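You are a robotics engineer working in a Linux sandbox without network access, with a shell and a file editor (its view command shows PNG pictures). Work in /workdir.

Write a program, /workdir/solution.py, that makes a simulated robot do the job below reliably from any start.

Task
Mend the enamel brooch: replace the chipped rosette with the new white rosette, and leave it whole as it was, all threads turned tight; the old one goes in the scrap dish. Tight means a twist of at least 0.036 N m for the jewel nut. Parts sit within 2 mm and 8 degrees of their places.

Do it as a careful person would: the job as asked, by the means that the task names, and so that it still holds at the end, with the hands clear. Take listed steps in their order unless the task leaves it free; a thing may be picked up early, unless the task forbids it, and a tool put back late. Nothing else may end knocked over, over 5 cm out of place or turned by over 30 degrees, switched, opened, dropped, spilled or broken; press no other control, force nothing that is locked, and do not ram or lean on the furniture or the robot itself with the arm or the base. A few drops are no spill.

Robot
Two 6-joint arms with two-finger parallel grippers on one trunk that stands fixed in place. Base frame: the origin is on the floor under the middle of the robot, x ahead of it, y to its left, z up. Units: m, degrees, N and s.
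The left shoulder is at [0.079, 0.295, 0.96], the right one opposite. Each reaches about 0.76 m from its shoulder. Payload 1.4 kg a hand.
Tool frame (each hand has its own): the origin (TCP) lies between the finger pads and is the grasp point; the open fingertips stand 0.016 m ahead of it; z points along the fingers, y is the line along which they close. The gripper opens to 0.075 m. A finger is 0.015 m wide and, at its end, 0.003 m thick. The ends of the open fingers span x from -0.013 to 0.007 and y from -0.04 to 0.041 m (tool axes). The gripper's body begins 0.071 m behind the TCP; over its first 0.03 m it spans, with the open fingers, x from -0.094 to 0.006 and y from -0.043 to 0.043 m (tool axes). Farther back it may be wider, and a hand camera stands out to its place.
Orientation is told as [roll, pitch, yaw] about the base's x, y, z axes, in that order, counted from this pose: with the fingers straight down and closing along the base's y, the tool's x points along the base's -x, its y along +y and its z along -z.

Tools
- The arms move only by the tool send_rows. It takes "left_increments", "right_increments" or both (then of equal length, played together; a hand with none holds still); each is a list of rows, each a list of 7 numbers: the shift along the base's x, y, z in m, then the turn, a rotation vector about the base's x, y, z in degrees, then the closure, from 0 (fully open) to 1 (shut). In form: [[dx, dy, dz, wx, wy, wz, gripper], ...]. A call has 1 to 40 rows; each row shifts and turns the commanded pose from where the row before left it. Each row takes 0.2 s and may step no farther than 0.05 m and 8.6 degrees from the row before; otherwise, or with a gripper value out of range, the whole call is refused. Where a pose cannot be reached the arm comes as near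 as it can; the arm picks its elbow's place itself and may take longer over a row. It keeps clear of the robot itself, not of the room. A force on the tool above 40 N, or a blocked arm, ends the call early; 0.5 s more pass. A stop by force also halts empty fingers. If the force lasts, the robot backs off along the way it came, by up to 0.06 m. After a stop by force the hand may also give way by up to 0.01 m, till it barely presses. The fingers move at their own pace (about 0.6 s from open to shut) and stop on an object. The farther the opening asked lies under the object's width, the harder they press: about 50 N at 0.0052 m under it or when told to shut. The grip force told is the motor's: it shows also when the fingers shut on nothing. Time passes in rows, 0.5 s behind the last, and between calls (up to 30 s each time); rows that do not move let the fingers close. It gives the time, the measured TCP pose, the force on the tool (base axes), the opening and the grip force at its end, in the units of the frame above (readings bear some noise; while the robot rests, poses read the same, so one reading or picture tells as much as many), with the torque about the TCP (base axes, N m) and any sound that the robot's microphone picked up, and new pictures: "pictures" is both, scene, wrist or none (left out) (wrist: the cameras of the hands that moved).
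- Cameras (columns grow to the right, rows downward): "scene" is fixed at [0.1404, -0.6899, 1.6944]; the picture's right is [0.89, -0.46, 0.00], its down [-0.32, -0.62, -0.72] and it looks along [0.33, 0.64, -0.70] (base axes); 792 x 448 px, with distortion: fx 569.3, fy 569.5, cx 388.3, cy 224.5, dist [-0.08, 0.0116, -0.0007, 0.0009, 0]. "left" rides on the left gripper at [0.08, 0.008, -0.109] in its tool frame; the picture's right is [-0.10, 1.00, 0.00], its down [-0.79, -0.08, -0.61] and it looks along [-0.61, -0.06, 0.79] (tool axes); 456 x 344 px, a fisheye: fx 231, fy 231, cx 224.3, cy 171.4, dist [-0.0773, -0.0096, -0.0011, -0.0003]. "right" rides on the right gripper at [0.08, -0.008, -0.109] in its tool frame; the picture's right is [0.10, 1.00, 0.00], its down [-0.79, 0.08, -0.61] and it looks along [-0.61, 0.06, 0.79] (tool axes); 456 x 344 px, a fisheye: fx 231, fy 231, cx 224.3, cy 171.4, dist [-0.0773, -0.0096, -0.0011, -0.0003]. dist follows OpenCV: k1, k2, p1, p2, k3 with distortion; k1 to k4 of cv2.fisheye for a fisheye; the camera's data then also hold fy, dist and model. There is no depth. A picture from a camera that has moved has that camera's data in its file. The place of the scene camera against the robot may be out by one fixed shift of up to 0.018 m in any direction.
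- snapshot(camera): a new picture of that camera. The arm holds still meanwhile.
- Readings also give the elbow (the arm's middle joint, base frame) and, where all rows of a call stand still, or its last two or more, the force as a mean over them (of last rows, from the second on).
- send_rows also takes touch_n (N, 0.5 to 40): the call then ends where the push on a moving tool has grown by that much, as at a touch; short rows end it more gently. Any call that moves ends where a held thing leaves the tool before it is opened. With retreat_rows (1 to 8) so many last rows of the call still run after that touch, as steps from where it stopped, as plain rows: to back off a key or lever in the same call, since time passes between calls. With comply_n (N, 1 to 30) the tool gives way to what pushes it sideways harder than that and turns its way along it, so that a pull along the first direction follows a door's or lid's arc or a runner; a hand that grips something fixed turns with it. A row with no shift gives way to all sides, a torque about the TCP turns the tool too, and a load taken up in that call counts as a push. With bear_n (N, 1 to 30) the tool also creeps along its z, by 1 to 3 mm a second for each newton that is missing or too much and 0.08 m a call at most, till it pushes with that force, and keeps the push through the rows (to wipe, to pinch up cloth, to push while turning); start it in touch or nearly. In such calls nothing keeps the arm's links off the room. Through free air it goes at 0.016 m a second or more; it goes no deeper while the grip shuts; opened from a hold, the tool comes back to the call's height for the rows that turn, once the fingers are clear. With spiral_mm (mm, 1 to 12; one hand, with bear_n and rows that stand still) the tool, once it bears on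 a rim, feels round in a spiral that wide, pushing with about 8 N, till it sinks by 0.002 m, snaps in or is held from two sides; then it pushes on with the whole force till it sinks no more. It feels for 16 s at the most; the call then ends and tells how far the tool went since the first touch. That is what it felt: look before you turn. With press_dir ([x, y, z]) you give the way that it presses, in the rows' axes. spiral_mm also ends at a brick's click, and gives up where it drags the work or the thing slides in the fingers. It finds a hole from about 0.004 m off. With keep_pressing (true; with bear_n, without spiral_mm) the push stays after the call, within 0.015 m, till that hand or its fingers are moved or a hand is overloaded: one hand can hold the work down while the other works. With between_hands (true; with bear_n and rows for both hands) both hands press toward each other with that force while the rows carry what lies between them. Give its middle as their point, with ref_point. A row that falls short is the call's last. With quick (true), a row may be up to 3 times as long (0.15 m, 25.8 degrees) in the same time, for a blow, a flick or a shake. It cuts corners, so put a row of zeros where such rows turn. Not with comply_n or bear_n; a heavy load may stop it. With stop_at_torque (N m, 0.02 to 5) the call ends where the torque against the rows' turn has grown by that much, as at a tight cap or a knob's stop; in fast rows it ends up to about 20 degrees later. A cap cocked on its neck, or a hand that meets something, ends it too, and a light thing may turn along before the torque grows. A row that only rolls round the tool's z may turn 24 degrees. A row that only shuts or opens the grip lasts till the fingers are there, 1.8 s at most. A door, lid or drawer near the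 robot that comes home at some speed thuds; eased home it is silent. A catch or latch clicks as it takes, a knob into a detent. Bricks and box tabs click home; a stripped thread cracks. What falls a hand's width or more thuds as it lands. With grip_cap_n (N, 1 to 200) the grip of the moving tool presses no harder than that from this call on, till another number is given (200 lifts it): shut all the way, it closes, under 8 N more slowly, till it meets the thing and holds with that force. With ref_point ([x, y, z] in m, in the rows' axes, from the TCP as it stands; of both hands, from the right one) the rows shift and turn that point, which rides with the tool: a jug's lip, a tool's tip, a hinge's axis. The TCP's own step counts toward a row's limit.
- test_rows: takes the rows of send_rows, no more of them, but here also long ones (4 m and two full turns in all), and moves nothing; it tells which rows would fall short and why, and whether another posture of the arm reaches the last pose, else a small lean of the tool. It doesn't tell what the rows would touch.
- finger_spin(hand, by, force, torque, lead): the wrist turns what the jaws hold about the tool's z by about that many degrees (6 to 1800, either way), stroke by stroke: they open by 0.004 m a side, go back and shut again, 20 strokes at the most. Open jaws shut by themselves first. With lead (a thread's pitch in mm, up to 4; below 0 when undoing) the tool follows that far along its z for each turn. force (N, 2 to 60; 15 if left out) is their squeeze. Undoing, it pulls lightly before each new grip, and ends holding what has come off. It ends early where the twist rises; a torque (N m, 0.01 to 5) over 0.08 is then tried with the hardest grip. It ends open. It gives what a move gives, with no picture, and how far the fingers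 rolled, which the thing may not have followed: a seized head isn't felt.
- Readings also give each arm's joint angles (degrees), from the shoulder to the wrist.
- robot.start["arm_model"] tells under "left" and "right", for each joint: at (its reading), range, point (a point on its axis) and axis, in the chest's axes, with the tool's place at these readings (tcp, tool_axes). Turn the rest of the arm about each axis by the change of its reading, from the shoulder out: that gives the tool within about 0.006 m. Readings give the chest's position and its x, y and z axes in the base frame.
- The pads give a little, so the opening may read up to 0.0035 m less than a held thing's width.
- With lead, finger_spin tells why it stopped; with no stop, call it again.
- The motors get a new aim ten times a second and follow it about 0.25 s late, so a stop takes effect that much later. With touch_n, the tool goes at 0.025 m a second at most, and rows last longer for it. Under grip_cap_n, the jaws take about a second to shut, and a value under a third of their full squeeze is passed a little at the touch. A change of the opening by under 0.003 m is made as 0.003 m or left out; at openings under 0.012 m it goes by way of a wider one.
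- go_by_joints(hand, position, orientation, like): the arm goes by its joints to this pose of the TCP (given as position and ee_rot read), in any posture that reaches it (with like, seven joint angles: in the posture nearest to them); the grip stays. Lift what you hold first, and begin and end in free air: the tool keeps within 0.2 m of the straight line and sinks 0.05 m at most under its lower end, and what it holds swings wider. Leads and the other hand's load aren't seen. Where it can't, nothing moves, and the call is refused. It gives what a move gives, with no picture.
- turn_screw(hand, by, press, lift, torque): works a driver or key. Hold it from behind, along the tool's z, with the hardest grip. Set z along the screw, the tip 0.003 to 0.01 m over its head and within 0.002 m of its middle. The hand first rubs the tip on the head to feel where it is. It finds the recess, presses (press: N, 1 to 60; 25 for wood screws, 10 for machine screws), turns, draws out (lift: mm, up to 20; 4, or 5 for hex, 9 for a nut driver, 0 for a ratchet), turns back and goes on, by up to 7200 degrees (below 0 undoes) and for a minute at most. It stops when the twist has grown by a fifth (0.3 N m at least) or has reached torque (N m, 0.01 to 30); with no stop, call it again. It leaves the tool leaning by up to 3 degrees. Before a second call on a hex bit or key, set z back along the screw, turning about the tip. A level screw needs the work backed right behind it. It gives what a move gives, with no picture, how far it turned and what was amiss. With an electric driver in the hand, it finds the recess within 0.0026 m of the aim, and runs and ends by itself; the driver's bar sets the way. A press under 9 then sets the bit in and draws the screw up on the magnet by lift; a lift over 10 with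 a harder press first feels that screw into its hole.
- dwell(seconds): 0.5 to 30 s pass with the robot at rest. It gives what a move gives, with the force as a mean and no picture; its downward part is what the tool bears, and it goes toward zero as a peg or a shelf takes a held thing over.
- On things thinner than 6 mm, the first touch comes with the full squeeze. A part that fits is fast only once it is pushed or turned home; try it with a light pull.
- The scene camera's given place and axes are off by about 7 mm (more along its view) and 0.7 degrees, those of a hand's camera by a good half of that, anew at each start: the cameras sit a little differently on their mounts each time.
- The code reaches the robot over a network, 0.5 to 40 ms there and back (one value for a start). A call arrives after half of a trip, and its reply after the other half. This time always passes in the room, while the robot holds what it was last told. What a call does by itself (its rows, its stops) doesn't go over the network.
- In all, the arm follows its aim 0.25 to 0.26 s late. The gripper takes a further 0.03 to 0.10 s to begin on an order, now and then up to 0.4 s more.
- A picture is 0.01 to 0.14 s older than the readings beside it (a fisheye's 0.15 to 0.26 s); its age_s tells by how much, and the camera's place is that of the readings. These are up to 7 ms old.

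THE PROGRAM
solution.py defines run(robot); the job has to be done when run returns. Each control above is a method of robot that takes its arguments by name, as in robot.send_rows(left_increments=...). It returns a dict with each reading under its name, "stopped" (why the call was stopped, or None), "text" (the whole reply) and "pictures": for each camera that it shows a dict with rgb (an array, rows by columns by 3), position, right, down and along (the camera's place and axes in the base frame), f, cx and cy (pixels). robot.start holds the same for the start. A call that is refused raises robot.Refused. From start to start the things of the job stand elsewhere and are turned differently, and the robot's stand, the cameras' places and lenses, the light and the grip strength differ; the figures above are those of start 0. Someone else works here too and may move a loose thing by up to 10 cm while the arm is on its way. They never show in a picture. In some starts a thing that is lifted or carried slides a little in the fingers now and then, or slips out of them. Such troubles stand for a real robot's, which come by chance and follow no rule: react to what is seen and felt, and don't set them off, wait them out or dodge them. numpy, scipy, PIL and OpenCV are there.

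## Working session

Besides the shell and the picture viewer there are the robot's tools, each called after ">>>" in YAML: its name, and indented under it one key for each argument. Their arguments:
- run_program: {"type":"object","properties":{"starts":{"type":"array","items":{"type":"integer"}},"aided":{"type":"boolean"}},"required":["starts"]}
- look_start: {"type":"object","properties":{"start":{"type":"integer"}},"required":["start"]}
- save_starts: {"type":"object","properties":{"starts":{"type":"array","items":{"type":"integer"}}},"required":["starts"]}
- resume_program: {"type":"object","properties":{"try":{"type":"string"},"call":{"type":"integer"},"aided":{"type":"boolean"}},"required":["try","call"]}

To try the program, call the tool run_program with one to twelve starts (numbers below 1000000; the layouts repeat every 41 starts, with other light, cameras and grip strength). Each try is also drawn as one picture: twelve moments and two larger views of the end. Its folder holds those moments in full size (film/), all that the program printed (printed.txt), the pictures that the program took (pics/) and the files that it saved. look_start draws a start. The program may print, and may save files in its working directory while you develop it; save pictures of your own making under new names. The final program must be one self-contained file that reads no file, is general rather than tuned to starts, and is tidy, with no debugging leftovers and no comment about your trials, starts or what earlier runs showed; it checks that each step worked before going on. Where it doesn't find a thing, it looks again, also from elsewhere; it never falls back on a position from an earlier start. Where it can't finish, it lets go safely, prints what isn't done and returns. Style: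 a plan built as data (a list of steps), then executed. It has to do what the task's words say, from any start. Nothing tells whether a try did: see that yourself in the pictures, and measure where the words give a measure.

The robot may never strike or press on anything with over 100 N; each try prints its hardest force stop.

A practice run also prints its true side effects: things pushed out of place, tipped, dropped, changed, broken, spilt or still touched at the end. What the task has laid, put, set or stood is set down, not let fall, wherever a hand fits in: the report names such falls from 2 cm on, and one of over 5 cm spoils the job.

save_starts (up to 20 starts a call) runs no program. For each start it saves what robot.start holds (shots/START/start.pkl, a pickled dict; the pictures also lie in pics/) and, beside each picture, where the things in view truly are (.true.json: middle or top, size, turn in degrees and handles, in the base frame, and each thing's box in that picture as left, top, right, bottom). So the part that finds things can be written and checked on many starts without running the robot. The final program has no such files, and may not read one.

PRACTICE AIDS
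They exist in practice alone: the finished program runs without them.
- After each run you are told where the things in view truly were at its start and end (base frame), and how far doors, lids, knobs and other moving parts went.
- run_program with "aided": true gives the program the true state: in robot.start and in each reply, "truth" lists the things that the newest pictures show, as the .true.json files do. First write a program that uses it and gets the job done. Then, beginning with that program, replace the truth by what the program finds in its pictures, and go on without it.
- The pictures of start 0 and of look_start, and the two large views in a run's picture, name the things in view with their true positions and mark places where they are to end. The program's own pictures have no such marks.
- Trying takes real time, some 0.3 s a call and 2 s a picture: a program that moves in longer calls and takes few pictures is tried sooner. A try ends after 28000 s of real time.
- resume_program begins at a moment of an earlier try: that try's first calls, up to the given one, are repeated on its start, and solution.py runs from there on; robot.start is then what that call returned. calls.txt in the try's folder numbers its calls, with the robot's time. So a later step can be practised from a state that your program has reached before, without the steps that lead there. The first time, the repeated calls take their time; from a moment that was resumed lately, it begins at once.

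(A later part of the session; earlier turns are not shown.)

```bash
cd /workdir; cat src/f_job.py
```

```text
# ---------------------------------------------------------------- the hand among the things

SEAT = .027                 # height of the brooch's disc, on which the stack lies
TOP = .049                  # height of the post's end
LEAD_IN = .0016             # how far the nut goes on before its thread takes
THREAD = 2160.              # the nut's turn from there until it is tight
PITCH = .0006
SAFE = .072                 # fingertips at this height clear everything on the board
SQUEEZE = 15.               # newtons; at this grip the nut slips in the fingers at twice the twist asked for
HARD_SQUEEZE = 40.          # for undoing the tight nut
TWIST = .05                 # N m at which the nut counts as tight
PLAY = .0017                # how far the brooch may stand from the middle of its holder
AWRY = 3.5                  # how far a rosette may be turned from its place
FINGER_HALF_WIDTH = .0065
SEEK = [(0, 0), (0, 0), (.0011, 0), (-.0011, 0), (0, .0011), (0, -.0011)]      # aims for a hole over the post
LEANS = (0, 6, 10, 14, 18)
CAMERA_BODY = np.array([[x, y, z] for x in (.06, .1) for y in (-.03, 0, .03) for z in (-.1, -.125)])
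HOLDER = [((0, 0), .034), ((-.029, .019), .013), ((-.029, -.019), .013)]    # discs that cover block and leaves

LYING = np.array([.002, .002, .0002, .5, .5, 6])        # how far a pose may be from where it was last seen
IN_HAND = np.array([.002, .002, .0003, 1, 1, 8])
ANYWHERE = np.array([.004, .004, .0003, 1, 1, 12])


class Thing:
    def __init__(self, name, shape, level=None):
        self.name, self.shape = name, shape
        self.level = level              # its place in the brooch's stack
        self.pose = None                # on the board, as last seen
        self.on_post = False
        self.angle = None               # of its petals on the finished brooch

    @property
    def place(self):
        return self.pose[:3, 3]

    @property
    def seat(self):
        return SEAT + self.level * WHITE.height

    def stand(self, T, z):
        """Notes it as standing level at height z, where T has it."""
        self.pose = shift(*T[:2, 3], z) @ turn("z", yaw_of(T))


def hand_points(opening):
    """Points all over both fingers and round the camera, in the tool's frame."""
    t = np.linspace(0, 1, 6)[:, None, None, None]
    points = np.vstack([(b[None, :, None] * t + b[None, None, :] * (1 - t)).reshape(-1, 3) for b in FINGER_BODIES])
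    points = np.unique(points, axis=0) + [0, opening / 2, 0]
    return np.vstack([points, points * [1, -1, 1], CAMERA_BODY])


class Mender:
    def __init__(self, robot):
        self.robot, self.arm, self.picture = robot, None, None
        self.things = {thing.name: thing for thing in (
            Thing("back", BACK), Thing("chipped rosette", WHITE, 0), Thing("new rosette", WHITE, 0),
            Thing("pink rosette", PINK, 1), Thing("yellow rosette", YELLOW, 2), Thing("jewel nut", NUT, 3),
            Thing("dish", DISH))}
        self.back, self.nut, self.dish = (self.things[name] for name in ("back", "jewel nut", "dish"))
        self.held = self.grasp = self.in_hand = None    # the thing, its pose in the tool when taken, and now
        self.unseen = 0                                 # pictures in a row that did not show it
        self.screwed = THREAD                           # how far the nut is turned on
        self.sink = 0.                                  # how much lower the fingertips are than they seem

    # -- seeing

    def cover(self, over=-1., but=()):
        """Pixels of the last picture that are covered by things higher than `over`."""
        mask = np.zeros(self.picture.hidden.shape, bool)
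        for thing in self.things.values():
            T = self.arm.tool @ self.in_hand if thing is self.held else thing.pose
            if T is not None and thing not in but and T[2, 3] > over:
                mask |= self.picture.outline(self.arm.tool @ self.arm.mount, apply(T, thing.shape.corners()))
        return grow(mask, 1)

    def look(self):
        """Takes a picture and updates the hand's pose, the brooch and what is held."""
        picture = self.picture = self.arm.snapshot()
        picture.covered = self.cover()
        found = self.arm.register(picture)
        if not found:
            self.arm.jostled()
            found = self.arm.register(picture)
        log_look(self, found)
        if not found:
            raise Setback("the board is not where it was")
        picture.balance(MAT_POINTS)
        if self.held:
            self.see_held()
        if self.back.pose is not None:
            self.see_back()

    def see_back(self):
        """Updates the brooch's place, and tells whether it shows seated in its holder."""
        T = self.see(self.back, self.back.pose)
        if T is None or np.abs(T[:2, 3]).max() > PLAY:
            return False
        self.back.stand(T, SEAT)
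        for thing in self.stack():
            thing.pose[:2, 3] = self.back.place[:2]
        return True

    def stack(self):
        return [thing for thing in self.things.values() if thing.on_post]

    def see(self, thing, guess, sigma=LYING):
        """Where a thing shows close to a guess, or None."""
        covered = self.cover(guess[2, 3] + (-.001 if thing is self.back else .001), [thing])
        T, share = thing.shape.fit(self.picture, guess, sigma, covered)
        log_fit(self, thing, T, share)
        return T if share > .6 else None

    def follow_up(self, thing):
        """Updates a standing thing's pose, and tells whether it still shows there."""
        T = self.see(thing, thing.pose)
        if T is not None:
            thing.stand(T, thing.place[2])
        return T is not None

    def see_held(self):
        tool = self.arm.tool
        T = self.see(self.held, tool @ self.grasp, IN_HAND)
        self.unseen = self.unseen + 1 if T is None else 0
        if T is not None:
            change = untwist(inv(tool @ self.in_hand) @ T)
            self.in_hand = self.in_hand @ twist(change * (1 if np.linalg.norm(change[:3]) > .0006 else .5))
        self.held.pose = tool @ self.in_hand

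    def has_slid(self):
        slide = inv(self.grasp) @ self.in_hand
        return self.unseen > 1 or np.linalg.norm(slide[:3, 3]) > .0018 or tilt_of(slide) > 4

    def search(self, thing):
        """Looks for a part anywhere in the last picture, the post included."""
        picture, shape, eye = self.picture, thing.shape, self.picture.camera[:3, 3]
        covered, best, thing.on_post = self.cover(but=[thing, self.dish]), (None, .7), False
        for ray in shape.likely_places(picture, covered):
            for z in {self.support(eye + ray), 0}:
                guess = shift(*(eye + ray * (z + shape.face - eye[2]) / ray[2])[:2], z)
                found = shape.fit_any_turn(picture, guess, ANYWHERE, covered)
                if abs(self.support(found[0][:3, 3]) - z) < .001 and shape.has_colour(picture, found[0]):
                    best = max(best, found, key=lambda f: f[1])
        if best[0] is None and thing.level == len(self.stack()):
            z = self.nut_height() if thing is self.nut else thing.seat
            T, share = shape.fit_any_turn(picture, shift(*self.back.place[:2], z), LYING, self.cover(z, [thing]))
            thing.on_post = share > .7 and self.is_centred(T) and shape.has_colour(picture, T)
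            best = (T, share) if thing.on_post else best
        if best[0] is None:
            return False
        yaw = 0 if thing.pose is None else yaw_of(thing.pose)
        thing.pose = shift(*best[0][:3, 3]) @ turn("z", yaw + wrap(yaw_of(best[0]) - yaw, shape.period))
        log_fit(self, thing, thing.pose, best[1])
        return True

    def is_centred(self, T, within=.002):
        return np.linalg.norm((T[:3, 3] - self.back.place)[:2]) < within

    def measure_stack(self):
        """Looks at the brooch from above, and notes where its parts lie and how they are turned."""
        self.travel(self.over_brooch(SAFE))
        self.look()
        if not self.see_back():
            raise Setback("the brooch is not to be seen in its holder")
        for thing in self.stack():
            covered = self.cover(thing.seat + .001)
            thing.stand(thing.pose, thing.place[2] if thing is self.nut else thing.seat)
            T, share = thing.shape.fit_any_turn(self.picture, thing.pose, LYING * [.5, .5, 1, 1, 1, 2], covered)
            log_fit(self, thing, T, share)
            if share < .5:
                raise Setback(f"the {thing.name} is not to be seen on the brooch")
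            thing.stand(T, thing.place[2])

    def awry(self, thing):
        """The turn that would bring a rosette back to the way it lay on the brooch."""
        return wrap(thing.angle + yaw_of(self.back.pose) - yaw_of(thing.pose), thing.shape.period)

    def support(self, point):
        """The height of what a small thing at this place lies on."""
        if np.linalg.norm(PEGS - point[:2], axis=1).min() < PEG_RADIUS:
            return PEG_HEIGHT
        if self.dish.pose is not None and (np.abs(apply(inv(self.dish.pose), point)[:2]) < DISH.half).all():
            return DISH.floor
        return 0. if (np.abs(point[:2]) < BOARD).all() else -.009

    def lookouts(self, near=(0, 0)):
        """Poses from which the board is seen well, the one nearest to a place first."""
        spots = [(min(near[0], 0) - .03, .7 * near[1], .11), (-.05, 0, .16), (-.05, -.1, .13), (-.05, .1, .13),
                 (.03, .06, .12), (.03, -.06, .12), (-.12, 0, .13)]
        for spot in map(np.array, spots):
            for lean in (0, 10, 20, 30):
                target = grip_pose(spot, self.arm.heading(spot) / 2, lean)
                if self.arm.ease([target]) > 15:
                    yield target
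                    break

    def views(self, thing):
        """Offers the last picture, then new ones from one lookout after another."""
        yield
        for target in self.lookouts((0, 0) if thing.pose is None else thing.place[:2]):
            self.travel(target)
            self.look()
            yield

    def find_board(self):
        """Finds the board anew from above."""
        for target in self.lookouts():
            self.travel(target)
            picture = self.picture = self.arm.snapshot()
            if self.arm.relocate(picture):
                picture.balance(MAT_POINTS)
                return
        raise Trouble("the brooch board is not to be seen")

    def find(self, thing):
        """Makes sure where a loose part is, looking from several places if need be."""
        for _ in self.views(thing):
            if thing.pose is not None and self.stands(thing) and self.follow_up(thing) or self.search(thing):
                return
        raise Trouble(f"the {thing.name} is not to be seen")

    def stands(self, thing):
        return thing.on_post or abs(thing.place[2] - self.support(thing.place)) < .001

    def find_dish(self):
        """Makes sure where the dish is; a faint match will do if it bears out the known place."""
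        best = (None, .025)
        for _ in self.views(self.dish):
            T, score = DISH.find(self.picture, self.cover(but=[self.dish]))
            log_fit(self, self.dish, T, score)
            if .02 < score < .045 and self.dish.pose is not None and np.linalg.norm(T[:3, 3] - self.dish.place) < .012:
                return
            best = max(best, (T, score), key=lambda f: f[1])
            if score >= .045:
                break
        if best[0] is None:
            raise Trouble("the scrap dish is not to be seen")
        self.dish.pose = best[0]

    # -- choosing grips and places

    def grip_at(self, T, yaw, lean):
        """The tool's pose for gripping a thing at T, with the fingers' lowest corner just above its foot."""
        return grip_pose(T[:3, 3] + UP * (.0012 + self.sink + FINGER_HALF_WIDTH * np.sin(np.radians(lean))), yaw, lean)

    def over_brooch(self, height):
        """The tool's pose with the fingertips at this height over the post, as upright as is easy."""
        targets = [grip_pose(height * UP, 0, lean) for lean in LEANS]
        return next((target for target in targets if self.arm.ease([target]) > 22), targets[-1])

    def span(self, thing):
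        """The opening with which the fingers go round a thing."""
        return min(2 * thing.shape.radius + .016, OPENING)

    def obstacles(self, but):
        """Middle, radius and height of cylinders that cover all on the board except the dish and one thing."""
        found = [(peg, PEG_RADIUS, PEG_HEIGHT) for peg in PEGS]
        found += [(middle, radius, SEAT) for middle, radius in HOLDER] + [((0, 0), .003, TOP)]
        return found + [(t.place[:2], t.shape.radius + .002, t.place[2] + t.shape.height) for t in self.things.values()
                        if t.pose is not None and t not in (but, self.back, self.dish, self.held)]

    def room(self, tool, opening, but):
        """How far the hand at this pose keeps from the other things on the board."""
        points = apply(tool, hand_points(opening))
        gaps = [np.maximum(np.linalg.norm(points[:, :2] - middle, axis=1) - radius, points[:, 2] - top)
                for middle, radius, top in self.obstacles(but)]
        in_dish = apply(inv(self.dish.pose), points)
        to_rim = np.abs((np.abs(in_dish[:, :2]) - DISH.half + .003).max(1)) - .003
        gaps.append(np.maximum(to_rim, in_dish[:, 2] - DISH.height))
        return min(np.min(gaps), apply(tool, CAMERA_BODY)[:, 2].min())

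    def gap_round(self, T, thing):
        """How far a thing at T keeps from all others and from the mat's border."""
        gaps = [np.linalg.norm(T[:2, 3] - middle) - radius for middle, radius, _ in self.obstacles(thing)]
        gaps.append((np.abs(apply(inv(self.dish.pose), T[:3, 3])[:2]) - DISH.half).max())
        gaps.append((MAT - np.abs(T[:2, 3])).min() + .008)
        return min(gaps) - thing.shape.radius

    def choose_grip(self, thing, goal, leans):
        """Hand yaw and lean for taking a thing between two petals each side, and for bringing it to a goal."""
        shape, choices = thing.shape, []
        step, first = (15, 0) if shape is NUT else (shape.period, yaw_of(thing.pose) + shape.period / 2 - 90)
        for yaw in wrap(first + np.arange(0, 360, step)):
            for lean in leans:
                tool = self.grip_at(thing.pose, yaw, lean)
                tools = [tool] + ([] if goal is None else [goal @ inv(thing.pose) @ tool])
                ease = self.arm.ease(tools + [shift(z=.04) @ t for t in tools])
                if ease > 3:
                    room = 1 if thing.on_post else self.room(tool, self.span(thing), thing)
                    awry = sum(abs(wrap(hand_yaw(t) - self.arm.heading(t[:3, 3]) / 2)) for t in tools) / len(tools)
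                    choices.append((lean + awry / 6 + max(28 - ease, 0) + max(.005 - room, 0) * 6000, yaw, lean))
        if not choices:
            raise Trouble(f"the {thing.name} is out of the arm's reach")
< truncated lines 295-507 >
...t_opening(min(self.arm.opening + .012 * (self.arm.closure == 1), OPENING))
        self.rise()
        self.find_board()
        if self.held:
            self.set_down(self.free_spot(thing, self.carrying))

    def leave_on_post(self):
        thing = self.release()
        z = self.nut_height() if thing is self.nut else thing.seat
        thing.pose, thing.on_post = shift(*self.back.place[:2], z) @ turn("z", yaw_of(thing.pose)), True

    # -- the nut

    def nut_height(self):
        return TOP - LEAD_IN - PITCH * np.clip(self.screwed, 0, THREAD) / 360

    def stroke_range(self):
        """The lean and the two hand yaws between which the nut is turned."""
        middle, nut = self.arm.heading(self.back.place), shift(z=TOP)
        for ease, (lean, half) in product((25, 12), ((10, 90), (13, 75), (16, 70), (19, 60), (19, 45), (22, 45))):
            if self.arm.ease([self.grip_at(nut, yaw, lean) for yaw in middle + np.linspace(-half, half, 5)]) > ease:
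                return lean, middle - half, middle + half
        raise Trouble("the nut is out of the arm's reach")

    def grip_nut(self, yaw, lean, squeeze=SQUEEZE):
        """Swings the open fingers round the nut to this yaw and shuts them on it."""
        def grip():
            return shift(z=-.0006) @ self.grip_at(self.nut.pose, yaw, lean)

        arm = self.arm
        arm.set_opening(.036)
        if np.linalg.norm(arm.miss(grip())[:3]) < .006:
            arm.go(grip(), free=False)
        else:
            self.travel(shift(z=.02) @ grip())
            self.align(lambda: shift(z=.014) @ grip(), .002, .003)
        self.align(grip, .0008, .0008)
        self.close_on(self.nut, squeeze)

    def turn_nut(self, angle, rise=0., **options):
        """Turns the gripped nut about the post. Tells whether a rising twist ended the turn."""
        arm, axis, before = self.arm, shift(*self.back.place), hand_yaw(self.arm.tool)
        target = shift(z=rise) @ axis @ turn("z", angle) @ inv(axis) @ arm.tool
        try:
            arm.go(target, free=False, point=apply(inv(arm.tool), self.nut.place), **options)
        except Stopped as stop:
            if "torque" not in str(stop):
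                raise
        arm.jostled()
        gone = angle / 2 + wrap(hand_yaw(arm.tool) - before - angle / 2)
        self.screwed -= gone
        self.nut.pose[2, 3] = self.nut_height()
        log_turn(self, angle, gone)
        return bool(arm.reading["stopped"])

    def comes_off(self):
        """Pulls the held nut up a little and tells whether the brooch stayed behind; if not, sets it back."""
        rosette, foot = self.things["pink rosette"], self.nut_height()
        spin, face = turn("z", yaw_of(rosette.pose)), rosette.shape.face * UP
        for lift, doubt in ((.0045, .0008), (.0065, 0)):
            self.push(self.along_post(foot + lift), .001)
            guesses = shift(z=rosette.seat) @ spin, shift(*self.nut.place + (rosette.seat - foot) * UP) @ spin
            covered = self.cover(rosette.seat + .001)
            fits = [rosette.shape.fit_any_turn(self.picture, guess, ANYWHERE, covered) for guess in guesses]
            (T, share), eye = max(fits, key=lambda found: found[1]), self.picture.camera[:3, 3]
            sight = unit(apply(T, face) - eye)
            staying, hanging = (np.linalg.norm(np.cross(sight, apply(guess, face) - eye)) for guess in guesses)
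            log("pull", (self.nut.place[2] - foot) * 1e3, staying * 1e3, hanging * 1e3, share)
            if share < .5 or hanging < staying - doubt:
                break
        else:
            if self.nut.place[2] > TOP + .001:
                return True
        self.push(self.along_post(foot - .0005), .001)
        return False

    def unscrew(self):
        """Turns the nut until it comes away in the fingers."""
        lean, low, high = self.stroke_range()
        stroke, middle = high - low, (high + low) / 2
        log("strokes", lean, low, high)
        while self.screwed > .6 * stroke:
            left = self.screwed - stroke / 2
            angle = left / np.ceil(left / stroke)
            self.grip_nut(middle - angle / 2, lean, HARD_SQUEEZE if self.screwed > THREAD - 90 else SQUEEZE)
            self.turn_nut(angle)
        for _ in range(12):
            inward = stroke / 3 * (self.screwed <= 0)       # a nut that was pressed back has to take anew
            self.grip_nut(low + inward, lean)
            self.hold(self.nut)
            if inward:
                self.turn_nut(-inward)
            self.turn_nut(stroke, .0005)
            if self.comes_off():
                self.screwed = 0.
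                return self.rise()
            self.leave_on_post()
        raise Trouble("the nut does not come off")

    def start_nut(self):
        """Takes the nut, sets it on the post and turns it until its thread holds."""
        lean, low, high = self.stroke_range()
        self.take(self.nut, leans=[lean])
        start = np.clip(0, low + 110, high)
        for aside in SEEK:
            yaw = yaw_of(self.nut.pose) + wrap(start - hand_yaw(self.arm.tool))
            self.travel(self.along_post(TOP + .02, yaw))
            self.screwed = 0.
            self.offer(yaw, aside, .0035, LEAD_IN + .001)
            self.turn_nut(low - start, -.001)
            if not self.comes_off():
                return self.leave_on_post()
        raise Setback("the nut's thread does not take")

    def run_down(self):
        """Turns the nut on until, gripped anew, it resists at once with the twist that counts as tight."""
        lean, low, high = self.stroke_range()
        resisted = False
        while self.screwed < 2 * THREAD:
            before = self.screwed
            feel = {"stop_at_torque": TWIST} if before > THREAD - 600 else {}
            self.grip_nut(high, lean, SQUEEZE * (1.7 if before > THREAD + 300 else 1))
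            resists = self.turn_nut(low - high, -.0005, **feel)
            log("tight?", resists, self.screwed)
            if resisted and resists and self.screwed - before < 45:
                self.screwed = THREAD
                return self.arm.set_opening(.036)
            resisted = resists
        raise Trouble("the nut does not get tight")

    def loosen(self):
        lean, low, high = self.stroke_range()
        self.grip_nut((low + high) / 2 - 40, lean, HARD_SQUEEZE)
        self.turn_nut(80)
        self.arm.set_opening(.036)

    # -- the steps

    def choose_arm(self):
        """Finds the board, in the first pictures or from further places, and parks the arm that is farther off."""
        left, right = arms = [Arm(self.robot, side) for side in ("left", "right")]
        for seer, other, y in ((right, left, None), (left, right, None), (right, left, -.05), (right, left, -.3),
                               (left, right, .05), (left, right, .3)):
            if y is None:
                picture = seer.finger_pictures[0]
                picture.hide_hand(seer.mount, 8)
            else:
                other.park()
                seer.hover(.36, y)
                picture = seer.snapshot()
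            if seer.find_board(picture):
                board = inv(seer.base)
                arm, idle = sorted(arms, key=lambda a: np.linalg.norm(a.pivots[0] - board[:3, 3]))
                idle.park()
                arm.start_tracking(inv(board))
                self.arm = arm
                return
        raise Trouble("the brooch board is not to be seen")

    def survey(self):
        """Measures the camera's place on the hand, the brooch as it is, and the loose things."""
        arm = self.arm
        arm.go(max(self.lookouts(), key=lambda target: target[2, 3], default=arm.tool))
        arm.calibrate()
        self.find_board()
        self.back.pose = shift(z=SEAT)
        for name in ("chipped rosette", "pink rosette", "yellow rosette", "jewel nut"):
            self.things[name].pose, self.things[name].on_post = shift(z=self.things[name].seat), True
        for opening, height in ((.03, .09), (.05, SAFE)):
            arm.set_opening(opening)
            self.travel(self.over_brooch(height))
            arm.calibrate()
        self.measure_stack()
        for thing in self.stack():
            thing.angle = yaw_of(thing.pose) - yaw_of(self.back.pose)
        self.things["new rosette"].angle = self.things["chipped rosette"].angle
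        self.find(self.things["new rosette"])
        self.find_dish()

    def feel_mat(self):
        """Touches the mat with the fingertips, to learn how low they truly reach."""
        arm, probe = self.arm, self.things["yellow rosette"]

        def tool_for(spot):
            return grip_pose(spot[:3, 3], arm.heading(spot[:3, 3]) / 2)

        target = tool_for(self.free_spot(probe, tool_for))
        arm.set_opening(2 * probe.shape.radius)
        self.travel(shift(z=.014) @ target)
        self.align(lambda: shift(z=.007) @ target, .003, .002)
        arm.creep(shift(z=-.004) @ target, .003, .001, free=False, stride=.002, tries=1)
        arm.jostled()
        self.look()
        log("touch", arm.tip[2] * 1e3, 180 - tilt_of(arm.tool), np.array(arm.reading[arm.side + "_ft_force"]))
        self.sink = np.clip(arm.tip[2], .001, .0035)
        self.rise()

    def lift_off(self, thing):
        if thing is self.nut:
            self.unscrew()
        else:
            self.take(thing)

    def lay_aside(self, name):
        thing = self.things[name]
        if not thing.on_post:
            self.find(thing)
        if thing.on_post:
            self.lift_off(thing)
            self.set_down(self.free_spot(thing, self.carrying))
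            self.find(thing)
        if thing.on_post:
            raise Setback(f"the {name} is still on the post")

    def scrap(self, name):
        thing = self.things[name]
        if not thing.on_post:
            self.find(thing)
        if not self.in_dish(thing):
            self.find_dish()
            self.take(thing)
            for _ in range(3):
                was = self.dish.place
                self.travel(shift(z=SAFE) @ self.carrying(self.dish_spot()))
                self.look()
                self.find_dish()
                if np.linalg.norm(self.dish.place - was) < .012:
                    break
            self.set_down(self.dish_spot())
        self.find(thing)
        self.find_dish()
        if not self.in_dish(thing):
            raise Setback(f"the {name} is not in the dish")

    def in_dish(self, thing):
        return (np.abs(apply(inv(self.dish.pose), thing.place)[:2]) < DISH.half - .02).all()

    def thread_on(self, name):
        """Lays a rosette on the post, a little short of its place, as the nut will drag it along."""
        thing = self.things[name]
        self.find(thing)
        if not thing.on_post:
            yaw = yaw_of(thing.pose) + self.awry(thing) + 4 + thing.level
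            self.take(thing, shift(z=thing.seat) @ turn("z", yaw))
            self.meet_post(yaw)
            self.slide_to(thing.seat)
            self.leave_on_post()
            self.rise()
            self.look()
        thing.on_post = self.follow_up(thing) and self.is_centred(thing.pose)
        log("laid", thing.on_post, (thing.place - self.back.place) * 1e3, self.awry(thing))
        if not thing.on_post:
            raise Setback(f"the {name} does not sit on the post")

    def screw_on(self, name):
        self.find(self.nut)
        if not self.nut.on_post:
            self.start_nut()

    def tighten(self, name):
        """Turns the nut tight. Where that drags rosettes round, eases it off again and turns them back."""
        self.screw_on(name)
        rosettes = self.stack()[:-1]
        for _ in range(5):
            self.run_down()
            self.measure_stack()
            log("awry", np.array([self.awry(thing) for thing in rosettes]))
            if all(abs(self.awry(thing)) < AWRY for thing in rosettes):
                return
            self.loosen()
            self.measure_stack()
            log("awry loose", np.array([self.awry(thing) for thing in rosettes]))
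            for thing in rosettes:
                if abs(self.awry(thing) + 1.5) > 1.7:
                    self.turn_rosette(thing, self.awry(thing) + 1.5)
                    self.measure_stack()
                    log("awry turned", np.array([self.awry(thing) for thing in rosettes]))
        self.run_down()

    def inspect(self):
        self.measure_stack()
        self.arm.go(shift(z=.06) @ self.arm.tool)
        for thing in self.stack():
            if not self.is_centred(thing.pose) or thing is not self.nut and abs(self.awry(thing)) > 2 * AWRY:
                raise Setback(f"the {thing.name} is not in its place")

    # -- running the steps

    def carry_out(self, action, *arguments):
        """Does one step, starting it afresh after each setback."""
        for attempt in range(ATTEMPTS):
            try:
                if attempt and self.arm:
                    self.recover()
                return action(self, *arguments)
            except Setback as setback:
                reason = str(setback)
                print(f"Setback: {reason}")
        raise Trouble(reason)

    def give_up(self):
        """Sets down what is held, by feel if it cannot be done by sight, and lifts the hand clear."""
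        with suppress(Trouble, self.robot.Refused):
            self.recover()
        if self.held:
            with suppress(Trouble, self.robot.Refused):
                self.arm.go(shift(z=-self.arm.tip[2]) @ self.arm.tool, .004, free=False, touch_n=8)
        with suppress(Trouble, self.robot.Refused):
            self.release()
            self.rise()


ATTEMPTS = 6
PLAN = [
    ("find the board", Mender.choose_arm),
    ("measure the brooch and find the new rosette and the dish", Mender.survey),
    ("feel the mat", Mender.feel_mat),
    ("unscrew the jewel nut and lay it aside", Mender.lay_aside, "jewel nut"),
    ("lay the yellow rosette aside", Mender.lay_aside, "yellow rosette"),
    ("lay the pink rosette aside", Mender.lay_aside, "pink rosette"),
    ("put the chipped rosette in the scrap dish", Mender.scrap, "chipped rosette"),
    ("put the new rosette on the post", Mender.thread_on, "new rosette"),
    ("put the pink rosette on the post", Mender.thread_on, "pink rosette"),
    ("put the yellow rosette on the post", Mender.thread_on, "yellow rosette"),
    ("start the jewel nut on its thread", Mender.screw_on, "jewel nut"),
    ("turn the jewel nut tight", Mender.tighten, "jewel nut"),
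    ("check the brooch and take the hand clear", Mender.inspect),
]


def run(robot):
    mender = Mender(robot)
    for index, (_, *step) in enumerate(PLAN):
        try:
            mender.carry_out(*step)
        except (Trouble, robot.Refused) as trouble:
            if mender.arm:
                mender.give_up()
            print(f"Stopped, as {trouble}. Not done: " + "; ".join(title for title, *_ in PLAN[index:]) + ".")
            return
    print("The brooch is mended.")
```

```bash
cd /workdir; sed -n 290,515p src/f_job.py
```

```text
                    room = 1 if thing.on_post else self.room(tool, self.span(thing), thing)
                    awry = sum(abs(wrap(hand_yaw(t) - self.arm.heading(t[:3, 3]) / 2)) for t in tools) / len(tools)
                    choices.append((lean + awry / 6 + max(28 - ease, 0) + max(.005 - room, 0) * 6000, yaw, lean))
        if not choices:
            raise Trouble(f"the {thing.name} is out of the arm's reach")
        return min(choices)[1:]

    def free_spot(self, thing, tool_for):
        """A pose on the mat for a thing, with room for the fingers and within easy reach of tool_for(pose)."""
        for spin in (0, 45, -45, 90, -90):
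            choices = []
            for x, y in product(np.arange(-.075, .07, .015), np.arange(-.21, .211, .015)):
                spot = shift(x, y, 0) @ turn("z", yaw_of(thing.pose) + spin)
                room = self.gap_round(spot, thing)
                room = min(room, self.room(tool_for(spot), self.span(thing), thing)) if room > .004 else 0
                if room > .004:
                    choices.append((np.hypot(x, y) + 6 * max(.018 - room, 0), spot))
            best = (np.inf, None)
            for cost, spot in sorted(choices, key=lambda c: c[0]):
                if cost < best[0]:
                    ease = self.arm.ease([tool_for(spot), shift(z=SAFE) @ tool_for(spot)])
                    best = min(best, (cost + .006 * max(32 - ease, 0) if ease > 12 else np.inf, spot), key=lambda b: b[0])
            if best[1] is not None:
                return best[1]
        raise Trouble(f"there is no free spot for the {thing.name}")

    def dish_spot(self):
        """The pose for the held rosette in the dish, tilted no more than the arm's reach demands."""
        thing, choices = self.held, []
        ahead = self.arm.heading(self.dish.place)
        for tilt in range(0, 31, 5):
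            for yaw in range(-180, 180, 15):
                lift = DISH.floor + (thing.shape.radius + .003) * np.sin(np.radians(tilt))
                spot = shift(*self.dish.place[:2], lift) @ turn("z", ahead) @ turn("y", -tilt) @ turn("z", yaw)
                tool = self.carrying(spot)
                ease = self.arm.ease([tool, shift(z=SAFE) @ tool])
                if ease > 3:
                    room = self.room(tool, self.arm.opening + .008, thing)
                    awry = abs(wrap(hand_yaw(tool) - ahead / 2))
                    choices.append((tilt + awry / 10 + max(20 - ease, 0) + max(.008 - room, 0) * 3000, spot))
        if not choices:
            raise Trouble("the dish is out of the arm's reach")
        return min(choices, key=lambda c: c[0])[1]

    # -- moving

    def check_grip(self):
        if self.held and self.arm.opening < 1.5 * self.held.shape.radius:
            name, self.held = self.held.name, None
            raise Setback(f"the {name} slipped out of the fingers")

    def rise(self):
        """Lifts the hand clear, drawing it in a little where the arm would have to stretch too far."""
        arm = self.arm
        if arm.tip[2] < SAFE - .006:
            inward, up = -ring(np.radians(arm.heading(arm.tip))), (SAFE - arm.tip[2]) * UP
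            targets = [shift(*up + way * inward) @ arm.tool for way in np.arange(0, .03, .003)]
            arm.go(next((target for target in targets if arm.ease([target]) > 5), targets[0]), .008)
        self.check_grip()

    def travel(self, target):
        """Goes to a pose, over the top of everything unless it is straight above or below."""
        arm, there = self.arm, apply(target, TIP)
        if np.linalg.norm((there - arm.tip)[:2]) > .008 or abs(wrap(hand_yaw(target) - hand_yaw(arm.tool))) > 10:
            self.rise()
            if there[2] < SAFE - .006:
                arm.go(shift(z=SAFE - there[2]) @ target)
                self.check_grip()
                self.look()
        arm.go(target, .02 if there[2] > SAFE - .006 else .008)
        self.check_grip()

    def align(self, goal, across, height, watch=None, rounds=7):
        """Looks and nudges in turn until the tool is at goal(), which follows what the pictures show."""
        point = self.in_hand[:3, 3] if self.held else TIP
        for _ in range(rounds):
            self.look()
            if watch and not self.follow_up(watch) and not watch.on_post:
                raise Setback(f"the {watch.name} is not where it was")
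            log_align(self, goal(), point)
            if self.arm.is_near(goal(), across, height, point=point):
                return
            self.arm.creep(goal(), .7 * across, .7 * height, point=point, tries=4)
            self.check_grip()
        if not self.arm.is_near(goal(), 2 * across, 2 * height, 3, point):
            raise Setback("the hand does not get to its place")

    def close_on(self, thing, squeeze=SQUEEZE):
        self.arm.shut(squeeze)
        self.arm.jostled()
        if not 1.65 * thing.shape.radius < self.arm.opening < 2 * thing.shape.radius + .002:
            self.arm.set_opening(self.span(thing))
            raise Setback(f"the fingers missed the {thing.name}")

    def hold(self, thing):
        """Notes how the thing, which still stands on its support, sits between the shut fingers."""
        self.look()
        T = self.see(thing, thing.pose, LYING * [1, 1, 1, 1, 1, 2])
        if T is not None:
            thing.stand(T, thing.place[2])
        self.held, self.unseen, thing.on_post = thing, 0, False
        self.grasp = self.in_hand = inv(self.arm.tool) @ thing.pose

    def grip(self, thing, goal=None, leans=LEANS):
        """Takes hold of a thing that has been found."""
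        arm = self.arm
        yaw, lean = self.choose_grip(thing, goal, leans)
        log("take", thing.name, yaw, lean)
        turned = yaw_of(thing.pose)

        def grip():
            return self.grip_at(thing.pose, yaw + (yaw_of(thing.pose) - turned) * (thing is not self.nut), lean)

        hover = shift(z=thing.shape.height + .008)
        self.rise()
        arm.set_opening(self.span(thing))
        self.travel(shift(z=.004) @ hover @ grip())
        self.align(lambda: hover @ grip(), .002, .003, thing)
        arm.creep(shift(z=.002) @ grip(), .001, .001)
        self.align(grip, .0008, .0006, thing)
        self.close_on(thing)
        self.hold(thing)

    def take(self, thing, goal=None, leans=LEANS):
        """Grips a thing and lifts it clear."""
        threaded = thing.on_post
        self.grip(thing, goal, leans)
        if threaded:
            self.slide_to(TOP + .004)
        self.rise()

    def carrying(self, T):
        """The tool's pose at which the held thing is at T."""
        return T @ inv(self.in_hand)

    def along_post(self, z, yaw=None, aside=(0, 0)):
        """The tool's pose at which the held thing is level on the post's axis, at this height."""
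        yaw = yaw_of(self.held.pose) if yaw is None else yaw
        return self.carrying(shift(*(self.back.place[:2] + aside), z) @ turn("z", yaw))

    def push(self, target, across=.0007, tries=3):
        """Nudges the held thing toward a tool pose, as far as it goes, and looks."""
        self.arm.creep(target, across, .0006, point=self.in_hand[:3, 3], free=False, stride=.003, tries=tries)
        self.check_grip()
        self.arm.jostled()
        self.look()

    def slide_to(self, z):
        """Slides the held thing along the post in short stretches, keeping it centred."""
        for _ in range(8):
            now = self.held.place[2]
            if abs(z - now) < .0008 or now > z > TOP:
                break
            self.push(self.along_post(now + np.clip(z - now, -.008, .008)))
            log("slide", self.held.place * 1e3)

    def release(self):
        thing, self.held = self.held, None
        self.arm.set_opening(min(self.arm.opening + .012, OPENING))
        self.arm.jostled()
        return thing

    def set_down(self, T):
        """Lowers the held thing to the pose T until it stands, and lets go."""
        self.travel(shift(z=.016) @ self.carrying(T))
        self.align(lambda: shift(z=.006) @ self.carrying(T), .002, .002)
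        self.push(shift(z=-.0005) @ self.carrying(T), .002)
        thing = self.release()
        thing.stand(thing.pose, self.support(thing.place))
        self.rise()
        self.look()

    def offer(self, yaw, aside, above, depth):
        """Centres the held thing's hole a little above the post's end, and pushes it down by up to `depth`."""
        self.align(lambda: self.along_post(TOP + above, yaw, aside), .0005, .001)
        log("over post", aside)
        if self.has_slid():
            raise Setback(f"the {self.held.name} has slid in the fingers")
        self.push(self.along_post(TOP - depth, yaw, aside), .0006, 2)
        log("pushed", self.held.place * 1e3)

    def meet_post(self, yaw):
        """Gets the held rosette onto the end of the post."""
        self.travel(self.along_post(TOP + .02, yaw))
        for aside in SEEK:
            self.offer(yaw, aside, .002, .004)
            if self.is_centred(self.held.pose) and self.held.place[2] < TOP - .0018:
                return
            self.arm.creep(self.along_post(TOP + .002, yaw), .001, .001, point=self.in_hand[:3, 3], free=False)
        raise Setback(f"the {self.held.name} does not go on the post")

    def turn_rosette(self, thing, angle):
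        """Turns a rosette where it lies on the post; those above it go along."""
        yaw = yaw_of(thing.pose) + angle
        self.grip(thing, turn("z", angle) @ thing.pose)
        for _ in range(int(abs(angle) / 2) + 3):
            left = wrap(yaw - yaw_of(thing.pose))
            if abs(left) < 1:
                break
            self.push(self.along_post(thing.seat, yaw_of(thing.pose) + np.clip(left, -2.5, 2.5)), .0008)
        self.leave_on_post()

    def recover(self):
        """After a setback: empties the hand, lifts it clear and finds the board again."""
        self.arm.send([self.arm.command] * 3)
        with suppress(Setback):
            self.check_grip()
        thing = self.held
        if thing:
            thing.pose = self.arm.tool @ self.in_hand
            if thing is self.nut and self.is_centred(thing.pose, .003) and thing.place[2] < TOP + .006:
                caught = not self.comes_off()
            else:
                caught = self.is_centred(thing.pose) and thing.place[2] < TOP - .001
            if caught:
                self.leave_on_post()
        else:
            self.arm.set_opening(min(self.arm.opening + .012 * (self.arm.closure == 1), OPENING))
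        self.rise()
        self.find_board()
        if self.held:
            self.set_down(self.free_spot(thing, self.carrying))

    def leave_on_post(self):
        thing = self.release()
        z = self.nut_height() if thing is self.nut else thing.seat
```

```bash
cd /workdir; cat src/z_dev.py; cat build.sh sm.sh seg.sh; cat ty.py; cat ns.py
```

```text
# ---- development only
import pickle as _pickle, time as _time, traceback as _tb, os as _os, copy as _copy
import builtins as _b
_DEV = [None]
def print(*a, **k):
    if _DEV[0]: _b.print(*a, file=_DEV[0], **k); _DEV[0].flush()
    if not _DEV[0] or str(a[0]).startswith(('Setback', 'Stopped', 'The brooch', 'real')): _b.print(*a, **k)
class Logged:
    def __init__(s, robot):
        s._r = robot; s.Refused = robot.Refused; s.old = []
        if globals().get('RESUME'):
            s.old = _pickle.load(open('/workdir/runs/%s/log.pkl' % RESUME[0], 'rb'))[:RESUME[1] + 1]
        s.start = s.old[0][2] if s.old else robot.start
        s.log = [('start', None, s.start)]; s.last = s.start
    def __getattr__(s, name):
        def f(**k):
            if len(s.log) < len(s.old):
                n, kk, o = s.old[len(s.log)]
                assert n == name, ('replay differs', len(s.log), n, name)
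                if kk != k: print('REPLAY ARGS DIFFER', len(s.log))
                s.log.append((n, kk, o)); s.last = o
                if len(s.log) == len(s.old): print('---- live from here')
                if isinstance(o, str): raise s.Refused(o)
                return o
            try: o = getattr(s._r, name)(**k)
            except s.Refused as e:
                s.log.append((name, k, str(e))); print('REFUSED', e); raise
            if o.get('stopped'): print(len(s.log), 'STOPPED', o['stopped'])
            for l in o['text'].split('\n'):
                if l and not l.startswith(('left', 'right', 'chest', 'time', 'picture')) and name != 'snapshot': print('   TEXT', len(s.log), l[:200])
            s.log.append((name, k, o)); s.last = o
            return o
        return f
NOTES = []; STATES = {}
class Until(Exception): pass
def until(n):
    if len(ROBOT.log) - 1 >= n: raise Until
def mark(*a, **k): NOTES.append((len(ROBOT.log) - 1, a, k))
def tr(*names):
    o = [o for _, _, o in ROBOT.log if isinstance(o, dict) and o.get('truth')]
    if not o: return ''
    b = np.array([t for t in ROBOT.start['truth'] if t['name'] == 'brooch board'][0]['centre']) - [0, 0, .007]
    return ' | '.join('%s %s y%d t%s' % (t['name'].split()[-1 if t['name'].startswith(('brooch', 'scrap')) else 0], np.round((t['centre'] - b) * 1e3).astype(int), t.get('yaw'), t.get('tilt'))
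                      for n in names for t in o[-1]['truth'] if t['name'].startswith(n) and 'centre' in t)
def log(*a):
    if 'ROBOT' in globals(): print(len(ROBOT.log) - 1, *[np.round(x, 2) if isinstance(x, (float, tuple)) else x for x in a], '\n      ' + tr(*WATCH) if a[0] in ('=====', 'pushed', 'slide', 'pull', 'over post', 'laid', 'RECOVER', 'tight?', 'awry', 'awry loose', 'awry turned') and tr(*WATCH) else '')
WATCH = ('jewel', 'yellow', 'pink', 'chipped', 'new', 'brooch back', 'brooch board', 'scrap')
def log_look(m, ok):
    a, p = m.arm, m.picture
    mark('look', camera=p.camera, mount=a.mount, tag='', things={k: None if t.pose is None else t.pose.copy() for k, t in m.things.items()}, held=m.held and m.held.name)
    log('look', ok, '%.2f' % p.share, 'tip', a.tip * 1e3, 'tilt %.1f yaw %.1f open %.1f' % (180 - tilt_of(a.tool), hand_yaw(a.tool), a.opening * 1e3), 'jump', p.jump[:3] * 1e3 if ok else '')
def log_fit(m, t, T, share):
    if T is not None: log('     fit', t.name, T[:3, 3] * 1e3, 'yaw %.1f tilt %.1f share %.3f' % (yaw_of(T), tilt_of(T), share), *(('in hand', (apply(inv(m.arm.tool), T[:3, 3]) - TIP) * 1e3) if t is m.held else ()))
def log_align(m, T, point): log('     miss', m.arm.miss(T, point) * [1e3, 1e3, 1e3, 1, 1, 1])
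def log_turn(m, angle, gone):
    a = m.arm; r = a.reading; s = a.side
    log('TURN %.1f gone %.1f screwed %.0f' % (angle, gone, m.screwed), 'tip', a.tip * 1e3, 'F', np.array(r[s + '_ft_force']), 'T', np.array(r[s + '_wrist_torque']), 'open %.1f grip %.1f' % (a.opening * 1e3, r[s + '_grip_force']), 'cmd-q', a.command - a.bias - a.q, r['stopped'])
def _dump(m):
    plain = lambda o, skip: {k: _copy.deepcopy(v) for k, v in o.__dict__.items() if k not in skip}
    return dict(m=plain(m, ('robot', 'arm', 'things', 'back', 'nut', 'dish', 'held', 'picture')), held=m.held and m.held.name,
                arm=plain(m.arm, ('robot', 'finger_pictures')), things={k: plain(t, ('shape',)) for k, t in m.things.items()},
                picture=m.picture and plain(m.picture, ()))
def _load(m, s):
    m.__dict__.update(s['m']); m.held = s['held'] and m.things[s['held']]
    m.arm = Arm(m.robot, s['arm']['side']); m.arm.__dict__.update(s['arm'])
    for k, t in s['things'].items(): m.things[k].__dict__.update(t)
    if s['picture']: m.picture = Picture.__new__(Picture); m.picture.__dict__.update(s['picture'])
_carry, _recover, _count = Mender.carry_out, Mender.recover, [0]
def _carry_out(m, action, *a):
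    i = _count[0]; _count[0] += 1
    if globals().get('JUMP'):
        S = _pickle.load(open('/workdir/runs/%s/states.pkl' % JUMP[0], 'rb'))[JUMP[1]]
        if i < S['index']: return
        if i == S['index']:
            _load(m, S); ROBOT.log = _pickle.load(open('/workdir/runs/%s/log.pkl' % JUMP[0], 'rb'))[:JUMP[1] + 1]; ROBOT.start = ROBOT.log[0][2]
            if globals().get('EXPERIMENT'): EXPERIMENT(m); raise Until
    if m.arm: STATES[len(ROBOT.log) - 1] = dict(_dump(m), index=i)
    log('=====', action.__name__, *a)
    if globals().get('LAST') is not None and i > LAST: raise Until
    return _carry(m, action, *a)
def _rec(m):
    log('RECOVER'); _recover(m)
Mender.carry_out, Mender.recover = _carry_out, _rec
_run = run
def run(robot):
    global ROBOT
    _DEV[0] = open('dev.txt', 'w'); ROBOT = Logged(robot); t = _time.time()
    np.set_printoptions(precision=2, suppress=True, linewidth=200)
    try: _run(ROBOT)
    except Until: pass
    finally:
        _pickle.dump(ROBOT.log, open('log.pkl', 'wb')); _pickle.dump(NOTES, open('notes.pkl', 'wb')); _pickle.dump(STATES, open('states.pkl', 'wb'))
        print('real', round(_time.time() - t), 'cpu', round(_time.process_time()), 'calls', len(ROBOT.log))
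#!/bin/bash
cd /workdir; cat src/[a-y]_*.py "$@" src/z_dev.py > solution.py; cat src/[a-y]_*.py > lib.py; python3 -m py_compile solution.py
#!/bin/bash
# sm.sh RUNNUMBER [pattern]
for d in /workdir/runs/$1_start*; do echo "#### $(basename $d)"; grep -E "${2:-=====|Setback|touch|strokes|pull|take|STOPPED|Stopped|mended|laid|tight|awry|real|Error|pushed}" $(ls $d/dev.txt $d/printed.txt 2>/dev/null | head -1) | grep -v "^      " | sed -e 's/ \+/ /g' -e 's/===== /=/' | cut -c1-${3:-90} | tr '\n' ';'; echo; done
#!/bin/bash
# seg.sh RUN from to [grep -v pattern]
awk -v a=$2 -v b=$3 '{ if ($1 ~ /^[0-9]+$/) n=$1; if (n>=a && n<=b) print }' $(ls /workdir/runs/$1/dev.txt /workdir/runs/$1/printed.txt 2>/dev/null | head -1) | grep -vE "${4:-XXXX}" | sed -E -e 's/ +/ /g' -e 's/\[ /[/g' -e 's/ \| board.*//' | cut -c1-${5:-150}
import sys,pickle,numpy as np
run,a,b=sys.argv[1],int(sys.argv[2]),int(sys.argv[3])
L=pickle.load(open(f'runs/{run}/log.pkl','rb')); last=None
B=np.array([t for t in L[0][2]['truth'] if t['name']=='brooch board'][0]['centre'])-[0,0,.007]
for i in range(a,min(b+1,len(L))):
    n,k,o=L[i]
    if isinstance(o,dict) and o.get('truth'):
        s=' | '.join('%s %s y%d t%s'%(t['name'].split()[-1 if t['name'].startswith(('brooch','scrap')) else 0],np.round((t['centre']-B)*1e3).astype(int).tolist(),t.get('yaw'),t.get('tilt')) for w in sys.argv[4].split(',') for t in o['truth'] if t['name'].startswith(w) and 'centre' in t)
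        if s!=last: print(i,s)
        last=s
import sys,pickle,os,numpy as np
from replay import sends
np.set_printoptions(precision=2,suppress=True,linewidth=220,floatmode='fixed',sign=' ')
run=sys.argv[1]; f=f'runs/{run}/sends.pkl'
if not os.path.exists(f): pickle.dump(sends(run),open(f,'wb'))
for d in pickle.load(open(f,'rb')):
    if int(sys.argv[2])<=d['i']<=int(sys.argv[3]):
        if d['nudge']: print(d['i'],'N' if d['nudge'][1] else 'n',d['nudge'][0],'->',d['q1']-d['q0'],'elb %.0f'%d['q1'][2], *(('pulse',d['pulse'],'bias',d['bias']) if len(sys.argv)>4 else ()))
        else: print(d['i'],'go',len(d['cmds']),'q',d['q1'].round(1),'lag',d['cmds'][-1]-d['bias']-d['q1'],'fr',d['fr'])
```

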